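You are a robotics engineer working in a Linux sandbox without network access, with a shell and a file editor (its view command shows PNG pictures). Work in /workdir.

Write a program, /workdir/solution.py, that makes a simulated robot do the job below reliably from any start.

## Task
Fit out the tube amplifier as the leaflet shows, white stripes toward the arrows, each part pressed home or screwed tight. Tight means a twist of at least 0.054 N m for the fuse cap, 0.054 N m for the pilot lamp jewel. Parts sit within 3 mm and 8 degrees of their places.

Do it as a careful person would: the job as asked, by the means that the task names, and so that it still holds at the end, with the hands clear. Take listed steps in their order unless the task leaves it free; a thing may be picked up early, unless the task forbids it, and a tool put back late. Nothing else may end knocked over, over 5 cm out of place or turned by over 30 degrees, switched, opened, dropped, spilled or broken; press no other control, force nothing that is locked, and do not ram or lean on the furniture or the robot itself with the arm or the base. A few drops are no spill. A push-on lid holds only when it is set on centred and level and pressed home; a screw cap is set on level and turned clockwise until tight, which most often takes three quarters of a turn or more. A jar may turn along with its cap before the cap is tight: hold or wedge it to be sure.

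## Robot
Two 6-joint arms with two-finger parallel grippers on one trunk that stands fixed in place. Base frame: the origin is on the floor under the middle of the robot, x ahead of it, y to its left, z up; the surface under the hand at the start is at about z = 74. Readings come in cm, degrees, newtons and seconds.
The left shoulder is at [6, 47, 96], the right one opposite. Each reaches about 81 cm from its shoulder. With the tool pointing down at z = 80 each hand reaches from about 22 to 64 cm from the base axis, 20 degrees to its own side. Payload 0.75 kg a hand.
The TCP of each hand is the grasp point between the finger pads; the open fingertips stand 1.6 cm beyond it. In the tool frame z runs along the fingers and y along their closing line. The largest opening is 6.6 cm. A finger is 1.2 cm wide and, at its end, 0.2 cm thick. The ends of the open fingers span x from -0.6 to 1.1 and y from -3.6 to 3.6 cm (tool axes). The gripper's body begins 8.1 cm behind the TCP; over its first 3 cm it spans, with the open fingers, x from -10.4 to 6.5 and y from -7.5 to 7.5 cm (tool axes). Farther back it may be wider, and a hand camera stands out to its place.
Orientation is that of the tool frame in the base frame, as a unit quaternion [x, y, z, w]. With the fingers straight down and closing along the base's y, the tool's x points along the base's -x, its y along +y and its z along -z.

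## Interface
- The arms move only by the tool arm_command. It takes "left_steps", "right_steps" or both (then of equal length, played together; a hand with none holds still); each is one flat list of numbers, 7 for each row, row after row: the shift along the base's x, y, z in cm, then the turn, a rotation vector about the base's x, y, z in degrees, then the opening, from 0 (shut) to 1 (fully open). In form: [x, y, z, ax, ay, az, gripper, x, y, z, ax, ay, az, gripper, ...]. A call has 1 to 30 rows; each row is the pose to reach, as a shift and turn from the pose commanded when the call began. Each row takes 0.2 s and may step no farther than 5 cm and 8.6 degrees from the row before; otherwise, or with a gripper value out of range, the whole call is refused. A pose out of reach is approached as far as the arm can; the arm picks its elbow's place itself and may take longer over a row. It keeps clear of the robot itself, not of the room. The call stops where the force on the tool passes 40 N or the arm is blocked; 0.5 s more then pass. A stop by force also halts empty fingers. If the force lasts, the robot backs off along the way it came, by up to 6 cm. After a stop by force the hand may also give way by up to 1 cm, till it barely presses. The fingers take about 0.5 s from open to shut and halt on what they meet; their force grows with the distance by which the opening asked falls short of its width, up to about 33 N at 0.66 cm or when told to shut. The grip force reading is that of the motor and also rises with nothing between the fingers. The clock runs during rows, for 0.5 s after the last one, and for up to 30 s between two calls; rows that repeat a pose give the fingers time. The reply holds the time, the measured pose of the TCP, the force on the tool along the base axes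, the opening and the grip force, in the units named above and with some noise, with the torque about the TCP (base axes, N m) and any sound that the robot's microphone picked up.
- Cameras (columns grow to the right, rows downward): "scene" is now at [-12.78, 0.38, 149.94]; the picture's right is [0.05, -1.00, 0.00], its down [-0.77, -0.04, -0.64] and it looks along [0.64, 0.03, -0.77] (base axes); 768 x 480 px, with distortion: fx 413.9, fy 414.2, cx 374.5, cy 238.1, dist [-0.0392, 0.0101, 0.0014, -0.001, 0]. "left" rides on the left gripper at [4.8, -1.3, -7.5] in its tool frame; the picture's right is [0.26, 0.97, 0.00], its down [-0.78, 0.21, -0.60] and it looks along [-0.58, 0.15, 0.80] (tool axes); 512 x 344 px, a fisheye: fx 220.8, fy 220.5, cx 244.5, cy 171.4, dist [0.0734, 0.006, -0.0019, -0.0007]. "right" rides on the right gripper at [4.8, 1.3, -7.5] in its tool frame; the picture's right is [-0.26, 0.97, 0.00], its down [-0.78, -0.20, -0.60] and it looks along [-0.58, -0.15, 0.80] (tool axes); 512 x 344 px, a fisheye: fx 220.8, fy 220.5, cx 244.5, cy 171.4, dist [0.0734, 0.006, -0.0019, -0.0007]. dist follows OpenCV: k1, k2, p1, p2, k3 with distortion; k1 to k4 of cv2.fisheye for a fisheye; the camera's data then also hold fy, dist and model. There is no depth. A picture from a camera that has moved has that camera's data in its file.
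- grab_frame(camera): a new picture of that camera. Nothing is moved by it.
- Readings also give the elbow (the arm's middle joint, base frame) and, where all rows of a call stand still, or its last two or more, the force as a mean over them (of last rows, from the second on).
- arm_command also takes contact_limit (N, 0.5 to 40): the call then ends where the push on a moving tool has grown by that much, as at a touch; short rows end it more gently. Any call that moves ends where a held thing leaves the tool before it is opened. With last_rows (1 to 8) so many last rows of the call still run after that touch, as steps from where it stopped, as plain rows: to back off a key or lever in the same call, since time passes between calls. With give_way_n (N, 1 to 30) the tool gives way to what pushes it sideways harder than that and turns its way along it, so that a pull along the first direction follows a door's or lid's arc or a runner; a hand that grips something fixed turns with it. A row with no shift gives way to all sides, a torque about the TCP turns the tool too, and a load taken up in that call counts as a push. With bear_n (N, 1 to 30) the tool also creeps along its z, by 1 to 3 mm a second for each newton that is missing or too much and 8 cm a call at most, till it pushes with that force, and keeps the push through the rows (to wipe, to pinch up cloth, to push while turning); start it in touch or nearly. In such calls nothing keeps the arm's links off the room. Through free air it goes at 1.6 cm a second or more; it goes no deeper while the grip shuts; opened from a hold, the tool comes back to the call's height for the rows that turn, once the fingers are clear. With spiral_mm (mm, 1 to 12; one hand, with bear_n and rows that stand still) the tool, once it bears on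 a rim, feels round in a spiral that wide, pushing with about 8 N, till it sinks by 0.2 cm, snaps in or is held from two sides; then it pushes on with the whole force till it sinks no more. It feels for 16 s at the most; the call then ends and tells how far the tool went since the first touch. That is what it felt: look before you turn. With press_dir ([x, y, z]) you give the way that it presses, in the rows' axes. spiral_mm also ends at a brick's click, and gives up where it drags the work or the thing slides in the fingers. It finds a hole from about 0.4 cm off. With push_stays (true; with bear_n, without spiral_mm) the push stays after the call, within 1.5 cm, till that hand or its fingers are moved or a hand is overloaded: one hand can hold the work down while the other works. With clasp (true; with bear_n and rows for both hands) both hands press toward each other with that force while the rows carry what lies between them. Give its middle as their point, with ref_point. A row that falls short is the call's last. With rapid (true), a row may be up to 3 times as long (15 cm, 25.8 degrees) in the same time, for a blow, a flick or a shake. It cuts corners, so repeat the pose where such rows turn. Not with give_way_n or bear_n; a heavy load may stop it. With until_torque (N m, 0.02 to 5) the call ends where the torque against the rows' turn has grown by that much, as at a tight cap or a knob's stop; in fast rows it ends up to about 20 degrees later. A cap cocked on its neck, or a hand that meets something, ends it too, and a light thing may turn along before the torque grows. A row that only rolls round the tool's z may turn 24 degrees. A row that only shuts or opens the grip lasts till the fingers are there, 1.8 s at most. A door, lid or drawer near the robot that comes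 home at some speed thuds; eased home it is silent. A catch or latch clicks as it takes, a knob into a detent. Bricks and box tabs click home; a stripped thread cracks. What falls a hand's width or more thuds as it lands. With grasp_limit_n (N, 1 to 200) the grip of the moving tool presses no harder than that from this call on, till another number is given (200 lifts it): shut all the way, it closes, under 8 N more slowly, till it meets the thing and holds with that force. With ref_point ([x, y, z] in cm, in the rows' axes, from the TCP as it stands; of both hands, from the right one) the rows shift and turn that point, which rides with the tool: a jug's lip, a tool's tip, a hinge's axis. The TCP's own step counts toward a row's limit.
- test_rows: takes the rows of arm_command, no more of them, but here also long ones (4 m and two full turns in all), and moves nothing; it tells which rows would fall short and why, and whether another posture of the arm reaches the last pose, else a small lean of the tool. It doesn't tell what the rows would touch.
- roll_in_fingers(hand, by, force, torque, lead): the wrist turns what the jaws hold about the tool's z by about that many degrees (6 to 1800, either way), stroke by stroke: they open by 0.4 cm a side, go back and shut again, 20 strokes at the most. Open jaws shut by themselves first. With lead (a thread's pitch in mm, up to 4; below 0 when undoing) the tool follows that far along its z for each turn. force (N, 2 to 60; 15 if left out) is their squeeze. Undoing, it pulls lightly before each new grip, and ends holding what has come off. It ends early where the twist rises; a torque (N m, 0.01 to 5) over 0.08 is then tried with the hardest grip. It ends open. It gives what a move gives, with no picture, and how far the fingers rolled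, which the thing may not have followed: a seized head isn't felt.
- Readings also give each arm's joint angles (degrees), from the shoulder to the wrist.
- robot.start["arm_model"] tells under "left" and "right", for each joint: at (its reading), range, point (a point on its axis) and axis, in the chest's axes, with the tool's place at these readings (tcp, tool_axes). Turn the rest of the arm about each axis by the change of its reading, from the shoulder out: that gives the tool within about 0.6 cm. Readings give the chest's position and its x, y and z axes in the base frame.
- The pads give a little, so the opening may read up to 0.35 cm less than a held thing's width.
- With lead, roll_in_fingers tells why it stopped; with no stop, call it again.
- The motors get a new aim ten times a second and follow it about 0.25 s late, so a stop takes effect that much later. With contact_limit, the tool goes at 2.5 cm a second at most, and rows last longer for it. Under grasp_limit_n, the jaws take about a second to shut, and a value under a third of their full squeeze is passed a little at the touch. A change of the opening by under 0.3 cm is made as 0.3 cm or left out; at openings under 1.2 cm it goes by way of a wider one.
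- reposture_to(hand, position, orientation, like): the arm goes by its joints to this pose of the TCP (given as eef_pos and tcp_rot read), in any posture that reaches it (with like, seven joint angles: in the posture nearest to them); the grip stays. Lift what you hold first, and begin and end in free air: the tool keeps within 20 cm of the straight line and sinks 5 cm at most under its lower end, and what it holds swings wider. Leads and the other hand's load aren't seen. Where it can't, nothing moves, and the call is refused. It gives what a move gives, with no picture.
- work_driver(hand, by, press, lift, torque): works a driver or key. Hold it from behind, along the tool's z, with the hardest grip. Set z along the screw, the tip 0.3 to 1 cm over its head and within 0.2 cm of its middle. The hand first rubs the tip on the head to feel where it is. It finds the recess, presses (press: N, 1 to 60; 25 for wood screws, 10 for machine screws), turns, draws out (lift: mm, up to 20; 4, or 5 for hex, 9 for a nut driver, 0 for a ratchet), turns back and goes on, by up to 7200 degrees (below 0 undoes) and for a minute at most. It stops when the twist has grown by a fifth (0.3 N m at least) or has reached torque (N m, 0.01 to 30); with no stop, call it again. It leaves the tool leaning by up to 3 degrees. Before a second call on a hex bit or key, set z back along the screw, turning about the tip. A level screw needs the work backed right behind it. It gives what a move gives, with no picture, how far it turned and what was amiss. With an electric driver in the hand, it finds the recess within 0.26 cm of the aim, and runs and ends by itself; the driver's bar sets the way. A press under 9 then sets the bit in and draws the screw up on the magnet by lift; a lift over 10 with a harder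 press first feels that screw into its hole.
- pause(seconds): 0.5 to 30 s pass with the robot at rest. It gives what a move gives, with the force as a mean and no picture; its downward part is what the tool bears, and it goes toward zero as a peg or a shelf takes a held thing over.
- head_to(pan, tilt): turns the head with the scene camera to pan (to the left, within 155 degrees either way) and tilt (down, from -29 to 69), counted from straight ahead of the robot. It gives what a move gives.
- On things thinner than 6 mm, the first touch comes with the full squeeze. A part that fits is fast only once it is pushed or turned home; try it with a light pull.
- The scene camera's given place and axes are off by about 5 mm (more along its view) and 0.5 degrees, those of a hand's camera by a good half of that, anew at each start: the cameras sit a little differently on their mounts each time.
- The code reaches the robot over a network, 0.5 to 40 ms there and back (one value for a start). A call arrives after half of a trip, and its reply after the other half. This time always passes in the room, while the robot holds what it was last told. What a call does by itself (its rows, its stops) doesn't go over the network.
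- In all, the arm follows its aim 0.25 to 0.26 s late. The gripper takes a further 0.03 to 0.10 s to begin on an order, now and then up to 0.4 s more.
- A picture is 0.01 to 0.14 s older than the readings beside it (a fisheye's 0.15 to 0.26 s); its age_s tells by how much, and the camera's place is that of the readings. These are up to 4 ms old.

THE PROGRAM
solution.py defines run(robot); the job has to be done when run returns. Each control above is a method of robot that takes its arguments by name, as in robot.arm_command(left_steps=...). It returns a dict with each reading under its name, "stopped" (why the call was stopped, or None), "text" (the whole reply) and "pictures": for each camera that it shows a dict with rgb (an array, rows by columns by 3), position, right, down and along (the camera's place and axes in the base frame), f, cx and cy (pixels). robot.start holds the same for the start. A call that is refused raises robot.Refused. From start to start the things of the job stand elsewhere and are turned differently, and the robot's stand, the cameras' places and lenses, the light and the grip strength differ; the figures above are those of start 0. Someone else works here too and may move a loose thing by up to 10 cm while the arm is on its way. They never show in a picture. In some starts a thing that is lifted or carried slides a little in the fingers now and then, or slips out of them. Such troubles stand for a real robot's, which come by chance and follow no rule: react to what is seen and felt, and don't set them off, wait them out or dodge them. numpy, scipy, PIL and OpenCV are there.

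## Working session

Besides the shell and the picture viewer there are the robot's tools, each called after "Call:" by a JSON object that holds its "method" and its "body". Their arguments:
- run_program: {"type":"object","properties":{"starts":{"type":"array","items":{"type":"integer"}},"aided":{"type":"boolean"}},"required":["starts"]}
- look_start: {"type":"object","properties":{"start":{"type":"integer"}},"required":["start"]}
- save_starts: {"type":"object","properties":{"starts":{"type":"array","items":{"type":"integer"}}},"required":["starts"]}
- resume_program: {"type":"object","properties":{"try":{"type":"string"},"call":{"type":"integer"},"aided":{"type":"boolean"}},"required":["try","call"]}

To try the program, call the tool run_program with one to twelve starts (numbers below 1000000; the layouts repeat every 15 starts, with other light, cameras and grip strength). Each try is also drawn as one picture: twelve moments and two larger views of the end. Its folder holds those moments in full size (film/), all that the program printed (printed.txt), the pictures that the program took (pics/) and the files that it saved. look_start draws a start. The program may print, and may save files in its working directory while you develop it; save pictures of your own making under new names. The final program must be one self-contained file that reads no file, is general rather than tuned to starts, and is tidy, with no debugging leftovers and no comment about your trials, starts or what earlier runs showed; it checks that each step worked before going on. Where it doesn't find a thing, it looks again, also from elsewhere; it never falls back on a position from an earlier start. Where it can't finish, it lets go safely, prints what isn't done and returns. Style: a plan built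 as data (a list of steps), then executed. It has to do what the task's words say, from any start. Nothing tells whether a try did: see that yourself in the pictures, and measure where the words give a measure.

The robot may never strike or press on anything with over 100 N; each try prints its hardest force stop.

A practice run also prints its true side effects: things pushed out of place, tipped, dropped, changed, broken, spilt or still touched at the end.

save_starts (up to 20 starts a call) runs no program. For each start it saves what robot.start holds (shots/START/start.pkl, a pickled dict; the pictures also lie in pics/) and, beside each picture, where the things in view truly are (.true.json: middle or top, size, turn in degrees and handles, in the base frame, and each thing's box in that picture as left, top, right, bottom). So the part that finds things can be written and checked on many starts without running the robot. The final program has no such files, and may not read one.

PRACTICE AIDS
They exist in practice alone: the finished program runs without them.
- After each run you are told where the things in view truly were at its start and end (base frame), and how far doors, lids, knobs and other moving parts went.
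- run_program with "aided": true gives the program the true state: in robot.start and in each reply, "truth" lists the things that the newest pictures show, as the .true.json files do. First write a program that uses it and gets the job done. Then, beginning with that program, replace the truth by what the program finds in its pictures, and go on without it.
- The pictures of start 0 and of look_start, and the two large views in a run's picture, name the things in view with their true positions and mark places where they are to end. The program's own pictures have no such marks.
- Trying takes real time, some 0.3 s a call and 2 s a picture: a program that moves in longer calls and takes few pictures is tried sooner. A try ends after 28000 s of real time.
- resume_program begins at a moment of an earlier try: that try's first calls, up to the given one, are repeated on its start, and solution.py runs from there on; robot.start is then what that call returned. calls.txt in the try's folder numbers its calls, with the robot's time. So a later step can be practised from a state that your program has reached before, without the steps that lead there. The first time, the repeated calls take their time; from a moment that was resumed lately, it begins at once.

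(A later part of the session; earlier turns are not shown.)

Call:
{"method": "run_program", "body": {"starts": [88,95,97,98,100,104], "aided": true}}

```text
start 88: the program ran to its end; ended at 206 s after 138 calls; force stops 0; side effects: none; picture: runs/038_start88/film.png
truly, at the start (base frame, cm): amplifier chassis middle [52.2, -1.7, 80.1], turned -87.0 degrees; power tube middle [61.5, 42.1, 80.2], turned -63.0 degrees; power tube middle [62.3, 35.8, 80.2], turned -118.0 degrees; power tube middle [63.1, 29.4, 80.2], turned -83.0 degrees; power tube middle [55.5, 41.4, 80.2], turned -28.0 degrees; rectifier tube middle [65.7, -33.7, 81.0], turned -129.0 degrees; plug-in capacitor middle [67.3, -27.1, 79.2], turned -74.0 degrees; plug-in capacitor middle [64.2, -39.8, 79.2], turned -154.0 degrees; preamp tube middle [56.3, 35.0, 78.3], turned -103.0 degrees; tube shield middle [36.1, 21.0, 77.1], turned -101.0 degrees; control knob middle [34.4, -13.9, 75.0], turned -113.0 degrees; preamp tube middle [57.1, 28.7, 78.3], turned -43.0 degrees; tube shield middle [39.1, 27.5, 77.1], turned -106.0 degrees; control knob middle [50.3, -36.2, 75.0], turned -54.0 degrees; preamp tube middle [51.6, 28.0, 78.3], turned -73.0 degrees; tube shield middle [30.9, 24.5, 77.1], turned -124.0 degrees
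truly, at the end (base frame, cm): amplifier chassis middle [52.2, -1.7, 80.1], turned -87.0 degrees; power tube middle [61.5, 42.1, 80.2], turned -63.0 degrees; power tube middle [62.3, 35.8, 80.2], turned -118.0 degrees; power tube middle [63.1, 29.4, 80.2], turned -83.0 degrees; power tube middle [55.5, 41.4, 80.2], turned -28.0 degrees; rectifier tube middle [65.7, -33.7, 81.0], turned -129.0 degrees; plug-in capacitor middle [53.7, -16.2, 84.3], turned -88.0 degrees; plug-in capacitor middle [48.3, -14.2, 84.3], turned -87.0 degrees; preamp tube middle [56.3, 35.0, 78.3], turned -103.0 degrees; tube shield middle [36.1, 21.0, 77.1], turned -101.0 degrees; control knob middle [34.4, -13.9, 75.0], turned -113.0 degrees; preamp tube middle [57.1, 28.7, 78.3], turned -43.0 degrees; tube shield middle [39.1, 27.5, 77.1], turned -106.0 degrees; control knob middle [50.3, -36.2, 75.0], turned -54.0 degrees; preamp tube middle [51.6, 28.0, 78.3], turned -73.0 degrees; tube shield middle [30.9, 24.5, 77.1], turned -124.0 degrees
All parts are fitted.
real time 201, cpu 11, calls 138

start 95: the program ran to its end; ended at 265 s after 178 calls; force stops 0; side effects: none; picture: runs/038_start95/film.png
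truly, at the start (base frame, cm): amplifier chassis middle [51.3, -0.8, 80.1], turned -92.0 degrees; power tube middle [57.3, 43.2, 80.2], turned -35.0 degrees; power tube middle [61.0, 38.0, 80.2], turned -90.0 degrees; power tube middle [64.6, 32.8, 80.2], turned -55.0 degrees; power tube middle [52.4, 39.8, 80.2], turned 0.0 degrees; rectifier tube middle [64.4, -34.6, 81.0], turned -109.0 degrees; plug-in capacitor middle [63.6, -27.9, 79.2], turned -54.0 degrees; plug-in capacitor middle [65.0, -40.8, 79.2], turned -134.0 degrees; preamp tube middle [56.1, 34.6, 78.3], turned -75.0 degrees; tube shield middle [38.0, 22.9, 77.1], turned -98.0 degrees; control knob middle [31.4, -23.4, 75.0], turned -125.0 degrees; preamp tube middle [59.7, 29.3, 78.3], turned -15.0 degrees; tube shield middle [37.3, 28.4, 77.1], turned -115.0 degrees; control knob middle [39.8, -31.1, 75.0], turned -86.0 degrees; preamp tube middle [55.2, 26.1, 78.3], turned -45.0 degrees; tube shield middle [28.3, 23.1, 77.1], turned -84.0 degrees
truly, at the end (base frame, cm): amplifier chassis middle [51.3, -0.8, 80.1], turned -92.0 degrees; power tube middle [57.3, 43.2, 80.2], turned -35.0 degrees; power tube middle [61.0, 38.0, 80.2], turned -90.0 degrees; power tube middle [64.6, 32.8, 80.2], turned -55.0 degrees; power tube middle [52.4, 39.8, 80.2], turned 0.0 degrees; rectifier tube middle [64.4, -34.6, 81.0], turned -107.0 degrees; plug-in capacitor middle [51.7, -15.3, 84.3], turned -91.0 degrees; plug-in capacitor middle [46.3, -12.9, 84.3], turned -93.0 degrees; preamp tube middle [56.1, 34.6, 78.3], turned -75.0 degrees; tube shield middle [38.0, 22.9, 77.1], turned -98.0 degrees; control knob middle [31.4, -23.4, 75.0], turned -125.0 degrees; preamp tube middle [59.7, 29.3, 78.3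], turned -15.0 degrees; tube shield middle [37.3, 28.4, 77.1], turned -115.0 degrees; control knob middle [39.8, -31.1, 75.0], turned -86.0 degrees; preamp tube middle [55.2, 26.1, 78.3], turned -45.0 degrees; tube shield middle [28.3, 23.1, 77.1], turned -84.0 degrees
fit: there is no free way for the right arm
All parts are fitted.
real time 259, cpu 14, calls 178

start 97: the program ran to its end; ended at 190 s after 125 calls; force stops 0; side effects: none; picture: runs/038_start97/film.png
truly, at the start (base frame, cm): amplifier chassis middle [49.9, -0.5, 80.1], turned -90.0 degrees; glass fuse middle [56.0, -32.3, 76.0], turned -85.0 degrees; power tube middle [64.6, 40.2, 80.2], turned -57.0 degrees; power tube middle [66.0, 33.9, 80.2], turned -112.0 degrees; power tube middle [67.4, 27.7, 80.2], turned -77.0 degrees; power tube middle [58.7, 38.8, 80.2], turned -22.0 degrees; rectifier tube middle [62.0, -35.3, 81.0], turned -110.0 degrees; plug-in capacitor middle [61.4, -28.5, 79.2], turned -55.0 degrees; plug-in capacitor middle [62.5, -41.5, 79.2], turned -135.0 degrees; preamp tube middle [60.2, 32.6, 78.3], turned -97.0 degrees; tube shield middle [38.2, 21.9, 77.1], turned -101.0 degrees; control knob middle [48.1, -22.3, 75.0], turned -109.0 degrees; preamp tube middle [61.6, 26.3, 78.3], turned -37.0 degrees; tube shield middle [39.2, 26.7, 77.1], turned -86.0 degrees; control knob middle [32.8, -19.8, 75.0], turned -81.0 degrees; preamp tube middle [56.1, 25.1, 78.3], turned -67.0 degrees
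truly, at the end (base frame, cm): amplifier chassis middle [49.9, -0.5, 80.1], turned -90.0 degrees; power tube middle [64.6, 40.2, 80.2], turned -57.0 degrees; power tube middle [66.0, 33.9, 80.2], turned -112.0 degrees; power tube middle [67.4, 27.7, 80.2], turned -77.0 degrees; power tube middle [58.7, 38.8, 80.2], turned -22.0 degrees; rectifier tube middle [62.0, -35.3, 81.0], turned -110.0 degrees; plug-in capacitor middle [50.6, -15.0, 84.3], turned -91.0 degrees; plug-in capacitor middle [45.1, -12.7, 84.3], turned -91.0 degrees; preamp tube middle [60.2, 32.6, 78.3], turned -97.0 degrees; tube shield middle [38.2, 21.9, 77.1], turned -101.0 degrees; control knob middle [48.1, -22.3, 75.0], turned -109.0 degrees; preamp tube middle [61.6, 26.3, 78.3], turned -37.0 degrees; tube shield middle [39.2, 26.7, 77.1], turned -86.0 degrees; control knob middle [32.8, -19.8, 75.0], turned -81.0 degrees; preamp tube middle [56.1, 25.1, 78.3], turned -67.0 degrees; tube shield middle [46.3, 34.9, 77.1], turned -56.0 degrees
All parts are fitted.
real time 184, cpu 11, calls 125

start 98: the program ran to its end; ended at 231 s after 160 calls; force stops 0; side effects: none; picture: runs/038_start98/film.png
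truly, at the start (base frame, cm): amplifier chassis middle [48.9, 0.3, 80.1], turned -88.0 degrees; power tube middle [70.0, 39.1, 80.2], turned -77.0 degrees; power tube middle [69.1, 32.8, 80.2], turned -132.0 degrees; power tube middle [68.3, 26.5, 80.2], turned -97.0 degrees; power tube middle [64.0, 39.9, 80.2], turned -42.0 degrees; rectifier tube middle [62.0, -31.6, 81.0], turned -88.0 degrees; plug-in capacitor middle [58.9, -25.6, 79.2], turned -33.0 degrees; plug-in capacitor middle [64.7, -37.2, 79.2], turned -113.0 degrees; preamp tube middle [63.2, 33.6, 78.3], turned -117.0 degrees; tube shield middle [43.3, 22.1, 77.1], turned -66.0 degrees; control knob middle [38.0, -23.3, 75.0], turned -96.0 degrees; preamp tube middle [62.4, 27.2, 78.3], turned -57.0 degrees; tube shield middle [40.4, 27.5, 77.1], turned -88.0 degrees; control knob middle [43.6, -22.8, 75.0], turned -122.0 degrees; preamp tube middle [56.8, 28.0, 78.3], turned -87.0 degrees; tube shield middle [31.9, 30.4, 77.1], turned -95.0 degrees
truly, at the end (base frame, cm): amplifier chassis middle [48.9, 0.3, 80.1], turned -88.0 degrees; power tube middle [70.0, 39.1, 80.2], turned -77.0 degrees; power tube middle [69.1, 32.8, 80.2], turned -132.0 degrees; power tube middle [68.3, 26.5, 80.2], turned -97.0 degrees; power tube middle [64.0, 39.9, 80.2], turned -42.0 degrees; rectifier tube middle [62.0, -31.6, 81.0], turned -88.0 degrees; plug-in capacitor middle [50.1, -14.2, 84.3], turned -87.0 degrees; plug-in capacitor middle [44.6, -12.1, 84.3], turned -88.0 degrees; preamp tube middle [63.2, 33.6, 78.3], turned -117.0 degrees; tube shield middle [43.3, 22.1, 77.1], turned -66.0 degrees; control knob middle [38.0, -23.3, 75.0], turned -96.0 degrees; preamp tube middle [62.4, 27.2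, 78.3], turned -57.0 degrees; tube shield middle [40.4, 27.5, 77.1], turned -88.0 degrees; control knob middle [43.6, -22.8, 75.0], turned -122.0 degrees; preamp tube middle [56.8, 28.0, 78.3], turned -87.0 degrees; tube shield middle [31.9, 30.4, 77.1], turned -95.0 degrees
All parts are fitted.
real time 240, cpu 12, calls 160

start 100: the program ran to its end; ended at 232 s after 153 calls; force stops 1, the hardest at 40 N; side effects: none; picture: runs/038_start100/film.png
truly, at the start (base frame, cm): amplifier chassis middle [58.1, -2.6, 80.1], turned -84.0 degrees; power tube middle [65.5, 39.2, 80.2], turned -63.0 degrees; power tube middle [66.3, 32.9, 80.2], turned -118.0 degrees; power tube middle [67.1, 26.5, 80.2], turned -83.0 degrees; power tube middle [59.6, 38.5, 80.2], turned -28.0 degrees; rectifier tube middle [63.2, -36.2, 81.0], turned -109.0 degrees; plug-in capacitor middle [62.4, -29.4, 79.2], turned -54.0 degrees; plug-in capacitor middle [63.9, -42.3, 79.2], turned -134.0 degrees; preamp tube middle [60.3, 32.2, 78.3], turned -103.0 degrees; tube shield middle [37.4, 23.8, 77.1], turned -57.0 degrees; control knob middle [32.8, -21.5, 75.0], turned -73.0 degrees; preamp tube middle [61.1, 25.8, 78.3], turned -43.0 degrees; tube shield middle [43.1, 19.9, 77.1], turned -73.0 degrees; control knob middle [46.7, -34.9, 75.0], turned -111.0 degrees; preamp tube middle [55.5, 25.1, 78.3], turned -73.0 degrees; tube shield middle [45.8, 28.5, 77.1], turned -88.0 degrees
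truly, at the end (base frame, cm): amplifier chassis middle [58.1, -2.6, 80.1], turned -84.0 degrees; power tube middle [65.5, 39.2, 80.2], turned -63.0 degrees; power tube middle [66.3, 32.9, 80.2], turned -118.0 degrees; power tube middle [67.1, 26.5, 80.2], turned -83.0 degrees; power tube middle [59.6, 38.5, 80.2], turned -28.0 degrees; rectifier tube middle [63.2, -36.2, 81.0], turned -109.0 degrees; plug-in capacitor middle [60.3, -17.0, 84.3], turned -84.0 degrees; plug-in capacitor middle [54.7, -15.3, 84.3], turned -83.0 degrees; preamp tube middle [60.3, 32.2, 78.3], turned -103.0 degrees; tube shield middle [37.4, 23.8, 77.1], turned -57.0 degrees; control knob middle [32.8, -21.5, 75.0], turned -73.0 degrees; preamp tube middle [61.1, 25.8, 78.3], turned -43.0 degrees; tube shield middle [43.1, 19.9, 77.1], turned -73.0 degrees; control knob middle [46.7, -34.9, 75.0], turned -111.0 degrees; preamp tube middle [55.5, 25.1, 78.3], turned -73.0 degrees; tube shield middle [45.8, 28.5, 77.1], turned -88.0 degrees
All parts are fitted.
real time 223, cpu 12, calls 153

start 104: the program ran to its end; ended at 350 s after 228 calls; force stops 1, the hardest at 40 N; side effects: none; picture: runs/038_start104/film.png
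truly, at the start (base frame, cm): amplifier chassis middle [55.9, -2.4, 80.1], turned -86.0 degrees; power tube middle [69.0, 37.8, 80.2], turned -92.0 degrees; power tube middle [66.5, 31.8, 80.2], turned -147.0 degrees; power tube middle [64.1, 25.9, 80.2], turned -112.0 degrees; power tube middle [63.4, 40.0, 80.2], turned -57.0 degrees; rectifier tube middle [64.9, -36.2, 81.0], turned -109.0 degrees; plug-in capacitor middle [64.2, -29.4, 79.2], turned -54.0 degrees; plug-in capacitor middle [65.6, -42.3, 79.2], turned -134.0 degrees; preamp tube middle [61.0, 34.1, 78.3], turned -132.0 degrees; tube shield middle [32.1, 17.9, 77.1], turned -63.0 degrees; control knob middle [35.0, -13.4, 75.0], turned -63.0 degrees; preamp tube middle [58.6, 28.2, 78.3], turned -72.0 degrees; tube shield middle [35.4, 24.5, 77.1], turned -62.0 degrees; control knob middle [33.0, -26.6, 75.0], turned -55.0 degrees; preamp tube middle [53.4, 30.3, 78.3], turned -102.0 degrees; tube shield middle [41.3, 29.8, 77.1], turned -65.0 degrees
truly, at the end (base frame, cm): amplifier chassis middle [55.9, -2.4, 80.1], turned -86.0 degrees; glass fuse middle [58.9, -33.4, 76.0], turned -84.0 degrees; power tube middle [69.0, 37.8, 80.2], turned -92.0 degrees; power tube middle [66.5, 31.8, 80.2], turned -147.0 degrees; power tube middle [64.1, 25.9, 80.2], turned -112.0 degrees; power tube middle [63.4, 40.0, 80.2], turned -57.0 degrees; rectifier tube middle [64.9, -36.2, 81.0], turned -109.0 degrees; plug-in capacitor middle [57.7, -16.8, 84.3], turned -87.0 degrees; plug-in capacitor middle [65.2, -42.1, 79.2], turned -132.0 degrees; preamp tube middle [61.0, 34.1, 78.3], turned -132.0 degrees; tube shield middle [32.1, 17.9, 77.1], turned -63.0 degrees; control knob middle [35.0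, -13.4, 75.0], turned -63.0 degrees; preamp tube middle [58.6, 28.2, 78.3], turned -72.0 degrees; tube shield middle [35.4, 24.5, 77.1], turned -62.0 degrees; control knob middle [33.0, -26.6, 75.0], turned -55.0 degrees; preamp tube middle [53.4, 30.3, 78.3], turned -102.0 degrees
fit: there is no free way for the right arm
fit: there is no free way for the right arm
fit: there is no free way for the right arm
fit: there is no free way for the right arm
recover: there is no free way for the right arm
recover: there is no free way for the right arm
park: there is no free way for the right arm
Not done: the capacitor at 12.2, -4.4 cm from the middle of the chassis.
real time 303, cpu 20, calls 228
```

```bash
cd /workdir && cat runs/038_start104/trace.txt | cut -c1-220; echo; cat runs/038_start95/trace.txt | cut -c1-220; cat src/40_room.py src/60_planning.py
```

```text
[42] survey 19 [55.33 -2.79] [('shield', [31.8, 17.7]), ('shield', [35.1, 24.2]), ('shield', [41.0, 29.5]), ('knob', [34.5, -13.6]), ('knob', [32.4, -26.8]), ('knob', [30.2, -37.2]), ('fuse c', [37.5, -18.9]), ('jewel', 
[42] ===== capacitor (14.5, 1.0)
[46] choose right [ 63.62 -29.75  74.8 ] cost 0.1 h 7.4 lean 18 head 18 turn -32 sure 11.8 views 2 
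[49]  locate 1 True 0.77 [ 63.59 -29.84] TRUE d [-0.05  0.04  0.  ] yaw 32 tilt 0
[51]  locate 1 True 0.76 [ 63.58 -29.82] TRUE d [-0.03  0.05  0.  ] yaw 32 tilt 0
[51]  locate 2 True 0.74 [ 63.58 -29.83] TRUE d [-0.04  0.05  0.  ] yaw 32 tilt 0
[53]  lower h -0.15 off [-0.13 -0.14] rot [ 0.1  0.5 -0. ] F [-13.4, -3.6, 3.5]
[55]  took opening 3.37 of 3.42 pad off [ 0.13  0.06 -0.18]
[58]   stripe -0 turn 0 sure 11.8
[58]  view fits 0.64 0.65 0.65 0.62 own moved [ 0.15 -0.04  0.13] marks None at [14.6   0.89  3.89] yaw -0.1 tilt [-0.7 -0.2] TRUE d [-0.   -0.01 -0.19] yaw 0 tilt 1
[61]   stripe 1 turn 1 sure 11.8
[61]  view fits 0.65 0.65 0.65 0.65 own moved [ 0.17 -0.03  0.13] marks None at [14.42  1.07  2.71] yaw 1.0 tilt [0.2 0. ] TRUE d [ 0.08 -0.08 -0.21] yaw 0 tilt 1
[66]  lower h 1.34 off [ 0.22 -0.01] rot [0.2 0.3 0.1] F [-9.4, -6.7, 5.3]
   [69] heard: snap
[70]  pressed [14.52  1.06  0.41] yaw 0.1 tilt [-0.   0.4] ['snap']
[71]  rocks fit 0.62 [-0.09  0.06  0.2 ] tilt [ 1.67 -0.58] marks None TRUE d [ 0.   -0.01  0.  ] yaw -1 tilt 2
   [80] stops so far: 1, the hardest at 40 N | stopped in row 4 (right hand): the force on the tool passed its limit at 40 N (the readings are from after the stop); the commanded pose is now the measured one
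[81]  pressed [14.42  0.67  0.13] yaw -0.4 tilt [-0.3  1.3] []
[82]  rocks fit 0.62 [-0.01  0.05  0.13] tilt [-0.99  0.25] marks None TRUE d [-0.01 -0.21  0.  ] yaw -1 tilt 0
[85]  END fit 0.67 [-0.02  0.06  0.11] tilt 0.5 marks None TRUE d [-0.01 -0.21  0.  ] yaw -1 tilt 0
[85] ===== capacitor (12.2, -4.4)
[87] choose right [ 64.98 -42.68  74.8 ] cost 0.5 h 7.4 lean 12 head -54 turn 48 sure 14.2 views 0 
[89]  locate 1 True 0.72 [ 65.03 -42.7 ] TRUE d [-0.01  0.    0.  ] yaw -48 tilt 0
[91]  locate 1 True 0.68 [ 65.01 -42.7 ] TRUE d [-0.01  0.02  0.  ] yaw -48 tilt 0
[91]  locate 2 True 0.69 [ 65.01 -42.7 ] TRUE d [-0.01  0.01  0.  ] yaw -48 tilt 0
[94]  lower h 0.13 off [0.07 0.06] rot [-0.1 -0.2 -0.1] F [2.2, -0.2, 4.0]
[95]  took opening 3.37 of 3.42 pad off [0.06 0.06 0.12]
fit: there is no free way for the right arm
[98] put back
[100]   stripe -48 turn 0 sure 14.2
[100]  view fits 0.72 0.72 0.72 0.72 own moved [-0.1  -0.04  0.07] marks None at [40.46  6.83 -0.94] yaw -48.3 tilt [-0.1  0.9] TRUE d [ 0.01  0.07 -0.06] yaw -48 tilt 1
[102]   stripe -48 turn 0 sure 14.2
[102]  view fits 0.71 0.70 0.71 0.70 own moved [-0.1  -0.04  0.07] marks None at [40.4   6.78 -2.06] yaw -48.1 tilt [0.  0.6] TRUE d [ 0.08  0.11 -0.04] yaw -48 tilt 1
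[112]  lower h 0.08 off [-0.08  0.18] rot [ 0.6 -1.2  0.8] F [24.7, 3.0, -1.5]
[118] survey 19 [55.33 -2.79] [('shield', [31.8, 17.7]), ('shield', [35.2, 24.2]), ('shield', [41.1, 29.5]), ('knob', [32.4, -26.8]), ('knob', [34.5, -13.6]), ('knob', [30.1, -37.2]), ('fuse c', [37.5, -18.9]), ('jewel',
[118] ===== capacitor (12.2, -4.4)
[122] choose right [ 64.97 -42.6   74.8 ] cost 3.3 h 7.4 lean 18 head -72 turn 47 sure 14.4 views 2 
[125]  locate 1 True 0.76 [ 65.04 -42.6 ] TRUE d [-0.01 -0.02  0.  ] yaw -47 tilt 0
[128]  locate 1 True 0.64 [ 65.03 -42.58] TRUE d [ 0.01 -0.01  0.  ] yaw -47 tilt 0
[128]  locate 2 True 0.66 [ 65.04 -42.59] TRUE d [-0.   -0.01  0.  ] yaw -47 tilt 0
[130]  lower h -0.12 off [-0.14  0.02] rot [ 0.1  0.3 -0.1] F [-15.1, -2.3, 2.3]
[133]  took opening 3.35 of 3.42 pad off [ 0.1   0.01 -0.04]
fit: there is no free way for the right arm
[136] put back
[138]   stripe -46 turn 1 sure 14.2
[138]  view fits 0.63 0.63 0.63 0.63 own moved [-0.05  0.02  0.04] marks None at [40.32  6.7  -1.72] yaw -46.4 tilt [0.1 0.8] TRUE d [0.05 0.1  0.02] yaw -47 tilt 1
[141]   stripe -46 turn 0 sure 14.2
[141]  view fits 0.54 0.54 0.54 0.53 own moved [-0.05  0.07  0.03] marks None at [40.25  6.86 -2.21] yaw -46.4 tilt [0.6 0.2] TRUE d [0.13 0.04 0.01] yaw -47 tilt 0
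[152]  lower h 0.09 off [-0.14  0.01] rot [ 0.7 -0.5  0.5] F [26.8, 4.8, -3.6]
[158] survey 19 [55.33 -2.79] [('shield', [31.8, 17.7]), ('shield', [35.1, 24.2]), ('shield', [41.0, 29.5]), ('knob', [34.5, -13.6]), ('knob', [32.4, -26.8]), ('knob', [30.1, -37.2]), ('fuse c', [37.5, -18.9]), ('jewel',
[158] ===== capacitor (12.2, -4.4)
[162] choose right [ 64.87 -42.6   74.8 ] cost 4.7 h 7.4 lean 6 head -42 turn 47 sure 10.6 views 2 
[165]  locate 1 True 0.71 [ 64.89 -42.57] TRUE d [0.02 0.04 0.  ] yaw -47 tilt 0
[167]  locate 1 True 0.65 [ 64.88 -42.54] TRUE d [0.05 0.05 0.  ] yaw -47 tilt 0
[167]  locate 2 True 0.64 [ 64.89 -42.56] TRUE d [0.03 0.04 0.  ] yaw -47 tilt 0
[169]  lower h -0.18 off [-0.13 -0.01] rot [-0.   0.7  0. ] F [-7.9, -1.0, 3.2]
[172]  took opening 3.37 of 3.42 pad off [ 0.06 -0.08  0.19]
fit: there is no free way for the right arm
[175] put back
[177]   stripe -47 turn 0 sure 10.6
[177]  view fits 0.70 0.70 0.70 0.70 own moved [-0.02  0.06  0.15] marks None at [40.28  6.29 -1.67] yaw -46.7 tilt [0.3 1.1] TRUE d [ 0.06  0.11 -0.03] yaw -47 tilt 1
[180]   stripe -47 turn 0 sure 10.6
[180]  view fits 0.70 0.70 0.70 0.70 own moved [-0.03  0.06  0.15] marks None at [40.32  6.76 -2.  ] yaw -47.0 tilt [-0.1 -0. ] TRUE d [ 0.05  0.04 -0.1 ] yaw -47 tilt 1
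[192]  lower h 0.08 off [-0.07  0.09] rot [ 0.  -1.2  0.4] F [27.9, 2.8, -1.9]
[198] survey 19 [55.33 -2.79] [('shield', [31.8, 17.7]), ('shield', [35.2, 24.2]), ('shield', [41.1, 29.5]), ('knob', [34.5, -13.6]), ('knob', [32.4, -26.8]), ('knob', [30.1, -37.2]), ('fuse c', [37.5, -18.9]), ('jewel',
[198] ===== capacitor (12.2, -4.4)
[202] choose right [ 64.62 -42.57  74.8 ] cost 6.0 h 5.8 lean 0 head -72 turn 46 sure 13.3 views 2 
[205]  locate 1 True 0.80 [ 64.79 -42.49] TRUE d [ 0.09 -0.07  0.  ] yaw -46 tilt 0
[207]  locate 1 True 0.70 [ 64.74 -42.49] TRUE d [ 0.1  -0.03  0.  ] yaw -46 tilt 0
[207]  locate 2 True 0.60 [ 64.76 -42.51] TRUE d [ 0.08 -0.04  0.  ] yaw -46 tilt 0
[209]  lower h -0.17 off [-0.2  -0.01] rot [ 0.   0.5 -0. ] F [-19.9, -1.6, 0.9]
[211]  took opening 3.37 of 3.42 pad off [ 0.09 -0.01 -0.21]
fit: there is no free way for the right arm
[214] put back
[216]   stripe -46 turn 0 sure 13.3
[216]  view fits 0.65 0.65 0.65 0.65 0.32 0.33 own moved [0.06 0.01 0.04] marks None at [40.25  6.58 -1.13] yaw -46.4 tilt [ 0.1 -0.2] TRUE d [ 0.1  -0.08 -0.17] yaw -46 tilt 0
[218]   stripe -46 turn 0 sure 13.3
[218]  view fits 0.68 0.68 0.68 0.68 0.34 0.33 own moved [ 0.06 -0.02  0.03] marks None at [40.28  6.7  -1.87] yaw -46.3 tilt [-0.1 -0. ] TRUE d [ 0.08 -0.1  -0.03] yaw -46 tilt 0
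[225]  lower h 0.28 off [-0.01  0.06] rot [-0.2  1.1  0.1] F [3.2, 0.4, 1.7]
recover: there is no free way for the right arm
recover: there is no free way for the right arm
park: there is no free way for the right arm
Not done: the capacitor at 12.2, -4.4 cm from the middle of the chassis.
real time 303, cpu 20, calls 228

[42] survey 19 [51.4  -0.72] [('shield', [28.5, 23.2]), ('shield', [38.1, 23.0]), ('shield', [37.4, 28.4]), ('knob', [40.1, -31.2]), ('knob', [47.4, -37.2]), ('knob', [31.7, -23.3]), ('fuse c', [40.3, -26.3]), ('jewel', 
[42] ===== capacitor (14.5, 1.0)
[46] choose right [ 63.86 -27.83  74.8 ] cost 0.1 h 7.4 lean 18 head 18 turn -39 sure 11.0 views 2 
[49]  locate 1 True 0.79 [ 63.89 -27.79] TRUE d [-0.05 -0.03  0.  ] yaw 38 tilt 0
[52]  locate 1 True 0.79 [ 63.89 -27.79] TRUE d [-0.04 -0.03  0.  ] yaw 38 tilt 0
[52]  locate 2 True 0.79 [ 63.89 -27.79] TRUE d [-0.04 -0.03  0.  ] yaw 38 tilt 0
[54]  lower h -0.08 off [-0.06 -0.04] rot [-0.1  0.2 -0. ] F [-3.9, -1.4, 3.3]
[55]  took opening 3.38 of 3.42 pad off [-0.04 -0.03 -0.1 ]
[58]   stripe -0 turn 0 sure 11.0
[58]  view fits 0.72 0.73 0.73 0.72 own moved [-0.02 -0.01  0.09] marks None at [14.32  0.93  4.12] yaw -0.1 tilt [0.2 0.4] TRUE d [ 0.06 -0.02 -0.12] yaw 0 tilt 0
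[62]   stripe -0 turn 0 sure 11.0
[62]  view fits 0.75 0.76 0.75 0.75 own moved [-0.01 -0.01  0.09] marks None at [14.41  1.11  2.73] yaw -0.1 tilt [ 0.1 -0.3] TRUE d [-0.03 -0.11 -0.13] yaw 0 tilt 0
[77]  lower h 0.66 off [ 0.32 -0.07] rot [ 1.6 -1.8  0.6] F [9.2, 6.8, 8.0]
   [80] heard: snap
[81]  pressed [14.55  1.25  0.32] yaw 0.4 tilt [ 1.6 -1.4] ['snap']
[82]  rocks fit 0.73 [-0.07  0.02  0.2 ] tilt [ 0.67 -1.95] marks None TRUE d [ 0.18 -0.09  0.  ] yaw 0 tilt 2
[92]  pressed [14.41  0.93  0.16] yaw 0.3 tilt [ 0.6 -0.5] []
[93]  rocks fit 0.69 [-0.05  0.01  0.13] tilt [-0.39  0.07] marks None TRUE d [-0.02 -0.09  0.  ] yaw 1 tilt 0
[96]  END fit 0.78 [-0.06  0.    0.1 ] tilt 0.1 marks None TRUE d [-0.02 -0.09  0.  ] yaw 1 tilt 0
[96] ===== capacitor (12.2, -4.4)
[96] choose right [ 65.36 -40.71  74.8 ] cost 0.8 h 7.4 lean 12 head -54 turn 42 sure 9.1 views 0 
[98]  locate 1 True 0.80 [ 65.37 -40.74] TRUE d [-0.1  -0.04  0.  ] yaw -42 tilt 0
[100]  locate 1 True 0.75 [ 65.33 -40.72] TRUE d [-0.09  0.01  0.  ] yaw -42 tilt 0
[100]  locate 2 True 0.71 [ 65.35 -40.74] TRUE d [-0.1  -0.02  0.  ] yaw -42 tilt 0
[102]  lower h -0.23 off [-0.09 -0.08] rot [-0.   0.7  0. ] F [-25.0, -5.1, 1.0]
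[104]  took opening 3.34 of 3.42 pad off [ 0.02  0.04 -0.16]
fit: there is no free way for the right arm
[107] put back
[109]   stripe -41 turn 1 sure 9.0
[109]  view fits 0.79 0.79 0.79 0.79 own moved [0.01 0.04 0.11] marks None at [39.59 15.02 -0.77] yaw -41.1 tilt [ 0.2 -0.3] TRUE d [-0.08 -0.04 -0.13] yaw -41 tilt 0
[112]   stripe -41 turn -0 sure 9.0
[112]  view fits 0.77 0.77 0.77 0.77 own moved [0.01 0.05 0.11] marks None at [39.55 15.14 -2.25] yaw -41.4 tilt [0.1 0.2] TRUE d [-0.06  0.05 -0.05] yaw -42 tilt 0
[122]  lower h 0.10 off [0.13 0.07] rot [ 0.   0.8 -0. ] F [-25.4, -4.6, 3.4]
[128] survey 19 [51.4  -0.72] [('shield', [38.1, 23.0]), ('shield', [28.5, 23.2]), ('shield', [37.4, 28.4]), ('knob', [40.1, -31.2]), ('knob', [47.4, -37.2]), ('knob', [31.7, -23.3]), ('fuse c', [40.3, -26.3]), ('jewel',
[128] ===== capacitor (12.2, -4.4)
[132] choose right [ 65.5  -40.65  74.8 ] cost 4.0 h 7.4 lean 24 head -66 turn 41 sure 9.7 views 2 
[134]  locate 1 True 0.69 [ 65.49 -40.62] TRUE d [-0.09  0.05  0.  ] yaw -42 tilt 0
[136]  locate 1 True 0.63 [ 65.48 -40.58] TRUE d [-0.05  0.06  0.  ] yaw -42 tilt 0
[136]  locate 2 True 0.66 [ 65.48 -40.59] TRUE d [-0.06  0.05  0.  ] yaw -42 tilt 0
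[138]  lower h -0.29 off [-0.17  0.01] rot [0.1 0.6 0.1] F [-19.5, -6.3, 2.2]
[140]  took opening 3.38 of 3.42 pad off [-0.05  0.   -0.19]
[144]   stripe 0 turn 0 sure 9.7
[144]  view fits 0.68 0.69 0.69 0.71 own moved [0.09 0.07 0.16] marks 9 at [12.08 -4.42  4.08] yaw -0.1 tilt [ 0.5 -0.3] TRUE d [ 0.08 -0.06 -0.18] yaw 0 tilt 1
[146]   stripe 0 turn 0 sure 9.7
[146]  view fits 0.67 0.68 0.67 0.61 own moved [0.09 0.04 0.04] marks 11 at [12.21 -4.42  2.95] yaw -0.0 tilt [0.4 0.7] TRUE d [ 0.06 -0.05 -0.05] yaw 0 tilt 0
[157]  lower h 0.50 off [ 0.38 -0.09] rot [-1.1  0.1 -0.4] F [-3.7, -3.7, 12.7]
   [161] heard: snap
[162]  pressed [12.26 -4.12  0.24] yaw -0.9 tilt [-0.7  0.5] ['snap']
[163]  rocks fit 0.69 [-0.09  0.03  0.21] tilt [2.71 0.53] marks 13 TRUE d [0.06 0.03 0.  ] yaw -1 tilt 3
[173]  pressed [12.12 -4.69  0.25] yaw -0.6 tilt [0.3 1.1] []
[174]  rocks fit 0.71 [-0.07  0.02  0.11] tilt [-0.3   0.19] marks 14 TRUE d [ 0.07 -0.17  0.  ] yaw -1 tilt 0
[177]  END fit 0.74 [-0.06  0.02  0.09] tilt 0.1 marks 10 TRUE d [ 0.07 -0.17  0.  ] yaw -1 tilt 0
All parts are fitted.
real time 259, cpu 14, calls 178
# ---------------------------------------------------------------- what the hands must keep clear of

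def box_points(low, high, step):
    """Points on the faces of a box."""
    grid = np.stack(np.meshgrid(*[np.linspace(a, b, int((b - a) / step) + 2) for a, b in zip(low, high)]), -1)
    grid = grid.reshape(-1, 3)
    return grid[np.any(np.isclose(grid, low) | np.isclose(grid, high), axis=1)]


def finger_surface():
    """Points on the finger on the +y side, with the fingers shut."""
    table, points = np.array(FINGER_SECTIONS)[::-1], []
    for z in (1.6, 1.1, 0.5, -0.2, -1, -1.9, -2.8, -3.8, -4.8, -5.7, -6.6):
        x0, x1, y0, y1 = (np.interp(z, table[:, 0], column) for column in table[:, 1:].T)
        points += [(x, y, z) for x in np.linspace(x0, x1, int((x1 - x0) / 0.9) + 2) for y in (y0, y1)]
    return np.array(points)


FINGER = finger_surface()
HAND_BODY = np.vstack([box_points((-2.3, -7.7, -10), (2.3, 7.7, -7.4), 1.5),
                       box_points((2.3, -2.8, -10.5), (6.6, 2.8, -6.8), 1.5),
                       box_points((-12, -2.6, -14), (-5.5, 2.6, -9.0), 1.8),
                       box_points((-4, -4.5, -23), (4, 4.5, -10), 2.7)])
LEEWAY = np.r_[[0.25] * 2 * len(FINGER), [0.6] * len(HAND_BODY)]


def hand_points(*openings):
    finger = np.vstack([FINGER + [0, opening / 2, 0] for opening in openings])
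    return np.vstack([finger, finger * [1, -1, 1], HAND_BODY])


def arm_points(arm):
    """Points on an arm's forearm and on its hand behind the fingers, and on where these get by a short rise or dip."""
    forearm = np.linspace(arm.elbow, apply(arm.tool, [0, 0, -HAND]), 11)[:, None] + box_points([-2] * 3, [2] * 3, 5)
    points = np.vstack([apply(arm.tool, HAND_BODY), *forearm])
    return np.vstack([points + rise * UP for rise in (-4, 0, 3, 6)])


def hull_points(kind):
    return np.vstack([circle(kind.radius_at(z) if z else kind.hull[0][0], z) for z in np.linspace(0, kind.height, 7)])


def outside(across, above):
    return np.where((across > 0) & (above > 0), np.hypot(across, above), np.maximum(across, above))


FLOOR_SLACK = 0.6


class Room:
    """The obstacles: upright posts (x, y, radius, top), blocks (frame, half sizes, top) and perhaps an arm.

    bounds holds the corners of the ground that the job's things take up; other things may stand beyond.
    """

    def __init__(self, posts, blocks, bounds, arm=None):
        self.posts, self.blocks, self.bounds = np.array(posts, float).reshape(-1, 4), blocks, bounds
        self.arm = None if arm is None else cKDTree(arm_points(arm))

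    def gaps(self, points):
        """How far each point is from the nearest obstacle."""
        gaps = points[:, 2] - TABLE_Z + FLOOR_SLACK
        low, high = points.min(axis=0) - 5, points.max(axis=0) + 5
        posts = self.posts[np.all((self.posts[:, :2] > low[:2]) & (self.posts[:, :2] < high[:2]), axis=1)
                           & (self.posts[:, 3] > low[2])]
        if len(posts):
            across = np.hypot(points[:, :1] - posts[:, 0], points[:, 1:2] - posts[:, 1]) - posts[:, 2]
            gaps = np.minimum(gaps, outside(across, points[:, 2:] - posts[:, 3]).min(axis=1))
        for frame, half, top in self.blocks:
            if top > low[2]:
                local = abs((points[:, :2] - frame[:2, 3]) @ frame[:2, :2]) - half
                gaps = np.minimum(gaps, outside(outside(*local.T), points[:, 2] - top))
        if self.arm is not None:
            gaps = np.minimum(gaps, self.arm.query(points, distance_upper_bound=6)[0] - 1.2)
        return gaps

    def clearance(self, tool, opening):
        """How much room a hand has to spare."""
        return np.min(self.gaps(apply(tool, hand_points(opening))) - LEEWAY)

    def trespass(self, points):
        """How deep points reach into where a leaflet may lean (behind) or other work may lie (beside)."""
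        (_, right), (back, left), height = *self.bounds, points[:, 2] - TABLE_Z
        behind = points[:, 0] - back - 2.5 - 0.25 * height
        beside = np.minimum(np.maximum(right - points[:, 1], points[:, 1] - left) - 4, 13 - height)
        return max(0.0, behind.max(), beside.max())


# ---------------------------------------------------------------- choosing grips and ways

LEANS, HEADINGS = rad(np.arange(-12, 67, 6)), rad(np.arange(-180, 180, 6))
HEADING_STEP = HEADINGS[1] - HEADINGS[0]
TWIST_COST = 3.0
STROKE_COST = 40.0  # of screwing with strokes of one heading step


@dataclass
class Grip:
    """How a hand takes an upright part: at which height over its foot, with what lean and heading."""
    kind: Kind
    height: float
    lean: float
    heading: float

    @property
    def pad(self):
        """The point of the tool that lies on the part's axis."""
        return np.array([0.08 if self.kind.fastening == "screw" else 0.3, 0.0, 1.0])

    @property
    def width(self):
        return 2 * self.kind.radius_at(self.height)

    @property
    def opening(self):
        return self.width + (0.8 if self.kind.fastening == "screw" else 1.2)

    @property
    def clear(self):
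        """How far the hand has to rise to be clear of the part."""
        return self.kind.height - self.height + 2.2

    def tool(self, foot, turn=0.0):
        return tool_pose(foot + self.height * UP, self.heading + turn, self.lean) @ pose(-self.pad)


def awkwardness(arm, room, tool, opening, rise):
    """How badly a tool pose, entered from rise above, suits the arm and the room; infinite where it won't do."""
    joints = arm.joints_for(tool)
    if joints is None:
        return np.inf
    elbow, roll, pitch, spin = np.degrees(joints[2:])
    if elbow < 35 or pitch < 15 or abs(roll) > 110 or abs(spin) > 155 or arm.joints_for(raised(tool, rise)) is None:
        return np.inf
    gap = room.clearance(tool, opening)
    if gap < 0:
        return np.inf
    return (max(0, 3 - elbow / 20) ** 2 + max(0, 2.6 - pitch / 15) ** 2 + (roll / 70) ** 2
            + max(0, 1.6 - 2.5 * gap) ** 2 + (room.trespass(apply(tool, HAND_BODY)) / 1.5) ** 2)


def grip_at(kind, index):
    height, lean, heading = index
    return Grip(kind, kind.grips[height], LEANS[lean], HEADINGS[heading % len(HEADINGS)])


def grip_costs(arm, room, kind, foot):
    """The awkwardness of all grips of a part that stands on foot, by height, lean and heading."""
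    costs = np.zeros((len(kind.grips), len(LEANS), len(HEADINGS)))
    for index in np.ndindex(costs.shape):
        grip = grip_at(kind, index)
        rise = max(grip.clear, kind.rim - kind.home + 3)
        costs[index] = (awkwardness(arm, room, grip.tool(foot), grip.opening, rise)
                        + ((grip.lean - kind.lean) / rad(40)) ** 2)
    return costs


def cheapest(costs):
    index = np.unravel_index(np.argmin(costs), costs.shape)
    return costs[index], index


def swept(costs, steps):
    """The worst cost on the way from each heading to the one so many steps on."""
    return np.max([np.roll(costs, -step, axis=2) for step in range(min(0, steps), max(0, steps) + 1)], axis=0)


def with_strokes(costs):
    """The costs of grips for screwing: the longer a stroke can be made clockwise from there, the better."""
    return np.min([swept(costs, -steps) + STROKE_COST / steps for steps in range(2, 21)], axis=0)


def blindness(arm, seat):
    """The costs of the headings from which the hand's camera sees the stripe of a part in this seat badly."""
    aslant = abs(wrap(HEADINGS + arm.sign * rad(10) - yaw_of(seat) - np.pi / 2))
    return np.clip((aslant - rad(36)) / rad(11), 0, 2.5) ** 2


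def stroke_end(arm, room, grip, foot, way):
    """How far a grip can be turned one way about a part that stands on foot."""
    turn = 0.0
    while abs(turn) < rad(80) and awkwardness(arm, room, grip.tool(foot, turn + way * rad(3)), grip.opening, 0) < 7:
        turn += way * rad(3)
    return turn


@dataclass
class Move:
    """Taking a part with a grip and turning it by an angle: on the way to its seat, or only where it stands."""
    cost: float
    part: Part
    grip: Grip
    turn: float
    in_place: bool = False


def plan_move(part, at_part, at_seat, seat):
    """The best next move for a part, from the costs of the grips where it stands and at its seat."""
    kind, count = part.kind, len(HEADINGS)
    if not kind.stripe:
        cost, index = cheapest(at_part + at_seat.min(axis=2, keepdims=True))
        return Move(cost, part, grip_at(kind, index), HEADINGS[np.argmin(at_seat[index[:2]])] - HEADINGS[index[2]])
    turn = wrap(yaw_of(seat) - yaw_of(part.frame))
    needed = round(turn / HEADING_STEP)
    direct = [cheapest(at_part + np.roll(at_seat, -steps, axis=2)) for steps in range(count)]
    moves = [Move(direct[needed % count][0], part, grip_at(kind, direct[needed % count][1]), turn)]
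    further = np.arange(-count // 2, count // 2)
    for steps in [*range(-24, -1), *range(2, 25)]:
        cost, index = cheapest(swept(at_part, steps))
        rest = min(direct[(needed - steps - more) % count][0] + (2 * TWIST_COST + abs(more) if more else 0)
                   for more in further)
        moves.append(Move(TWIST_COST + 0.5 * cost + rest, part, grip_at(kind, index), steps * HEADING_STEP, True))
    return min(moves, key=lambda move: move.cost)


def plumb_line(arm, tool, level):
    """The joints along a tool pose's plumb line, from there up to a level or as far as the arm gets."""
    line = []
    for rise in np.arange(0, max(level - tool[2, 3], 0) + 1.99, 2):
        joints = arm.joints_for(raised(tool, rise))
        if joints is None:
            break
        line.append(joints)
    return line


def crossing(arm, start, end, tuck):
    """Joints from start to end, with the arm tucked in on the way, and how far the hand has come at each."""
    shares = np.linspace(0, 1, 13)
    path = start + np.outer(shares, end - start) + tuck * np.outer(np.sin(np.pi * shares), [0, -1, 1.3, 0, -0.3, 0])
    corners = np.array([apply(arm.tool_at(joints), [(-6, 0, -9), (0, 5, 1), (0, -5, 1)]) for joints in path])
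    gone = np.r_[0, np.cumsum(norm(np.diff(corners, axis=0), axis=2).max(axis=1) + 1e-6)]
    marks = np.linspace(0, gone[-1], 1 + 3 * (1 + int(gone[-1] / 3.5)))
    return np.array([np.interp(marks, gone, angles) for angles in path.T]).T, marks


def find_way(arm, room, goal, points):
    """Joints that bring points of the tool clear of the room to a pose: the way up, and that across and down."""
    start, best = arm.tool, (-np.inf, None)
    for tuck, rise in itertools.product(rad([0, 12, 24]), range(0, 31, 2)):
        level = max(start[2, 3], goal[2, 3]) + rise
        up, down = plumb_line(arm, start, level) or [arm.joints], plumb_line(arm, goal, level)[::-1]
        if not down:
            raise Trouble(f"the {arm.side} arm can't reach there")
        across, gone = crossing(arm, up[-1], down[0], tuck)
        spare = np.inf
        for joints, gap in zip(across, np.minimum(2.6, 0.8 + 0.45 * np.minimum(gone, gone[-1] - gone))):
            placed = apply(arm.tool_at(joints), points)
            spare = min(spare, room.gaps(placed).min() - gap, 1.5 - room.trespass(placed) if gap > 2 else np.inf)
            if spare < best[0]:
                break
        way = up[1:], up[-1:] + list(across[3:-1:3]) + down[:1] + down
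        if spare >= 0:
            return way
        best = max(best, (spare, way), key=lambda entry: entry[0])
    if best[0] < -1.0:
        raise Trouble(f"there is no free way for the {arm.side} arm")
    return best[1]


def vantage(arm, room, target, heading, distances, slopes):
    """A tool pose, well clear of the room, from which the camera sees a point along a heading; None if none."""
    for distance, slope, askew in itertools.product(distances, rad(slopes), rad([12, 26])):
        tool = tool_pose([0, 0, 0], heading, rad(54) - slope + askew)
        eye = target + distance * (np.sin(slope) * UP - np.cos(slope) * rot_z(heading)[:, 0])
        tool[:3, 3] = eye - tool[:3, :3] @ arm.camera_in_tool()[:3, 3]
        if (room.gaps(np.linspace(target, eye, 20)[2:]).min() > 0.2
                and awkwardness(arm, room, raised(tool, -1), FULL_OPENING, 6) < 8
                and all(room.clearance(raised(tool, rise), FULL_OPENING) > 0.7 for rise in (-1, 5, 10, 15))):
            return tool
    return None
```

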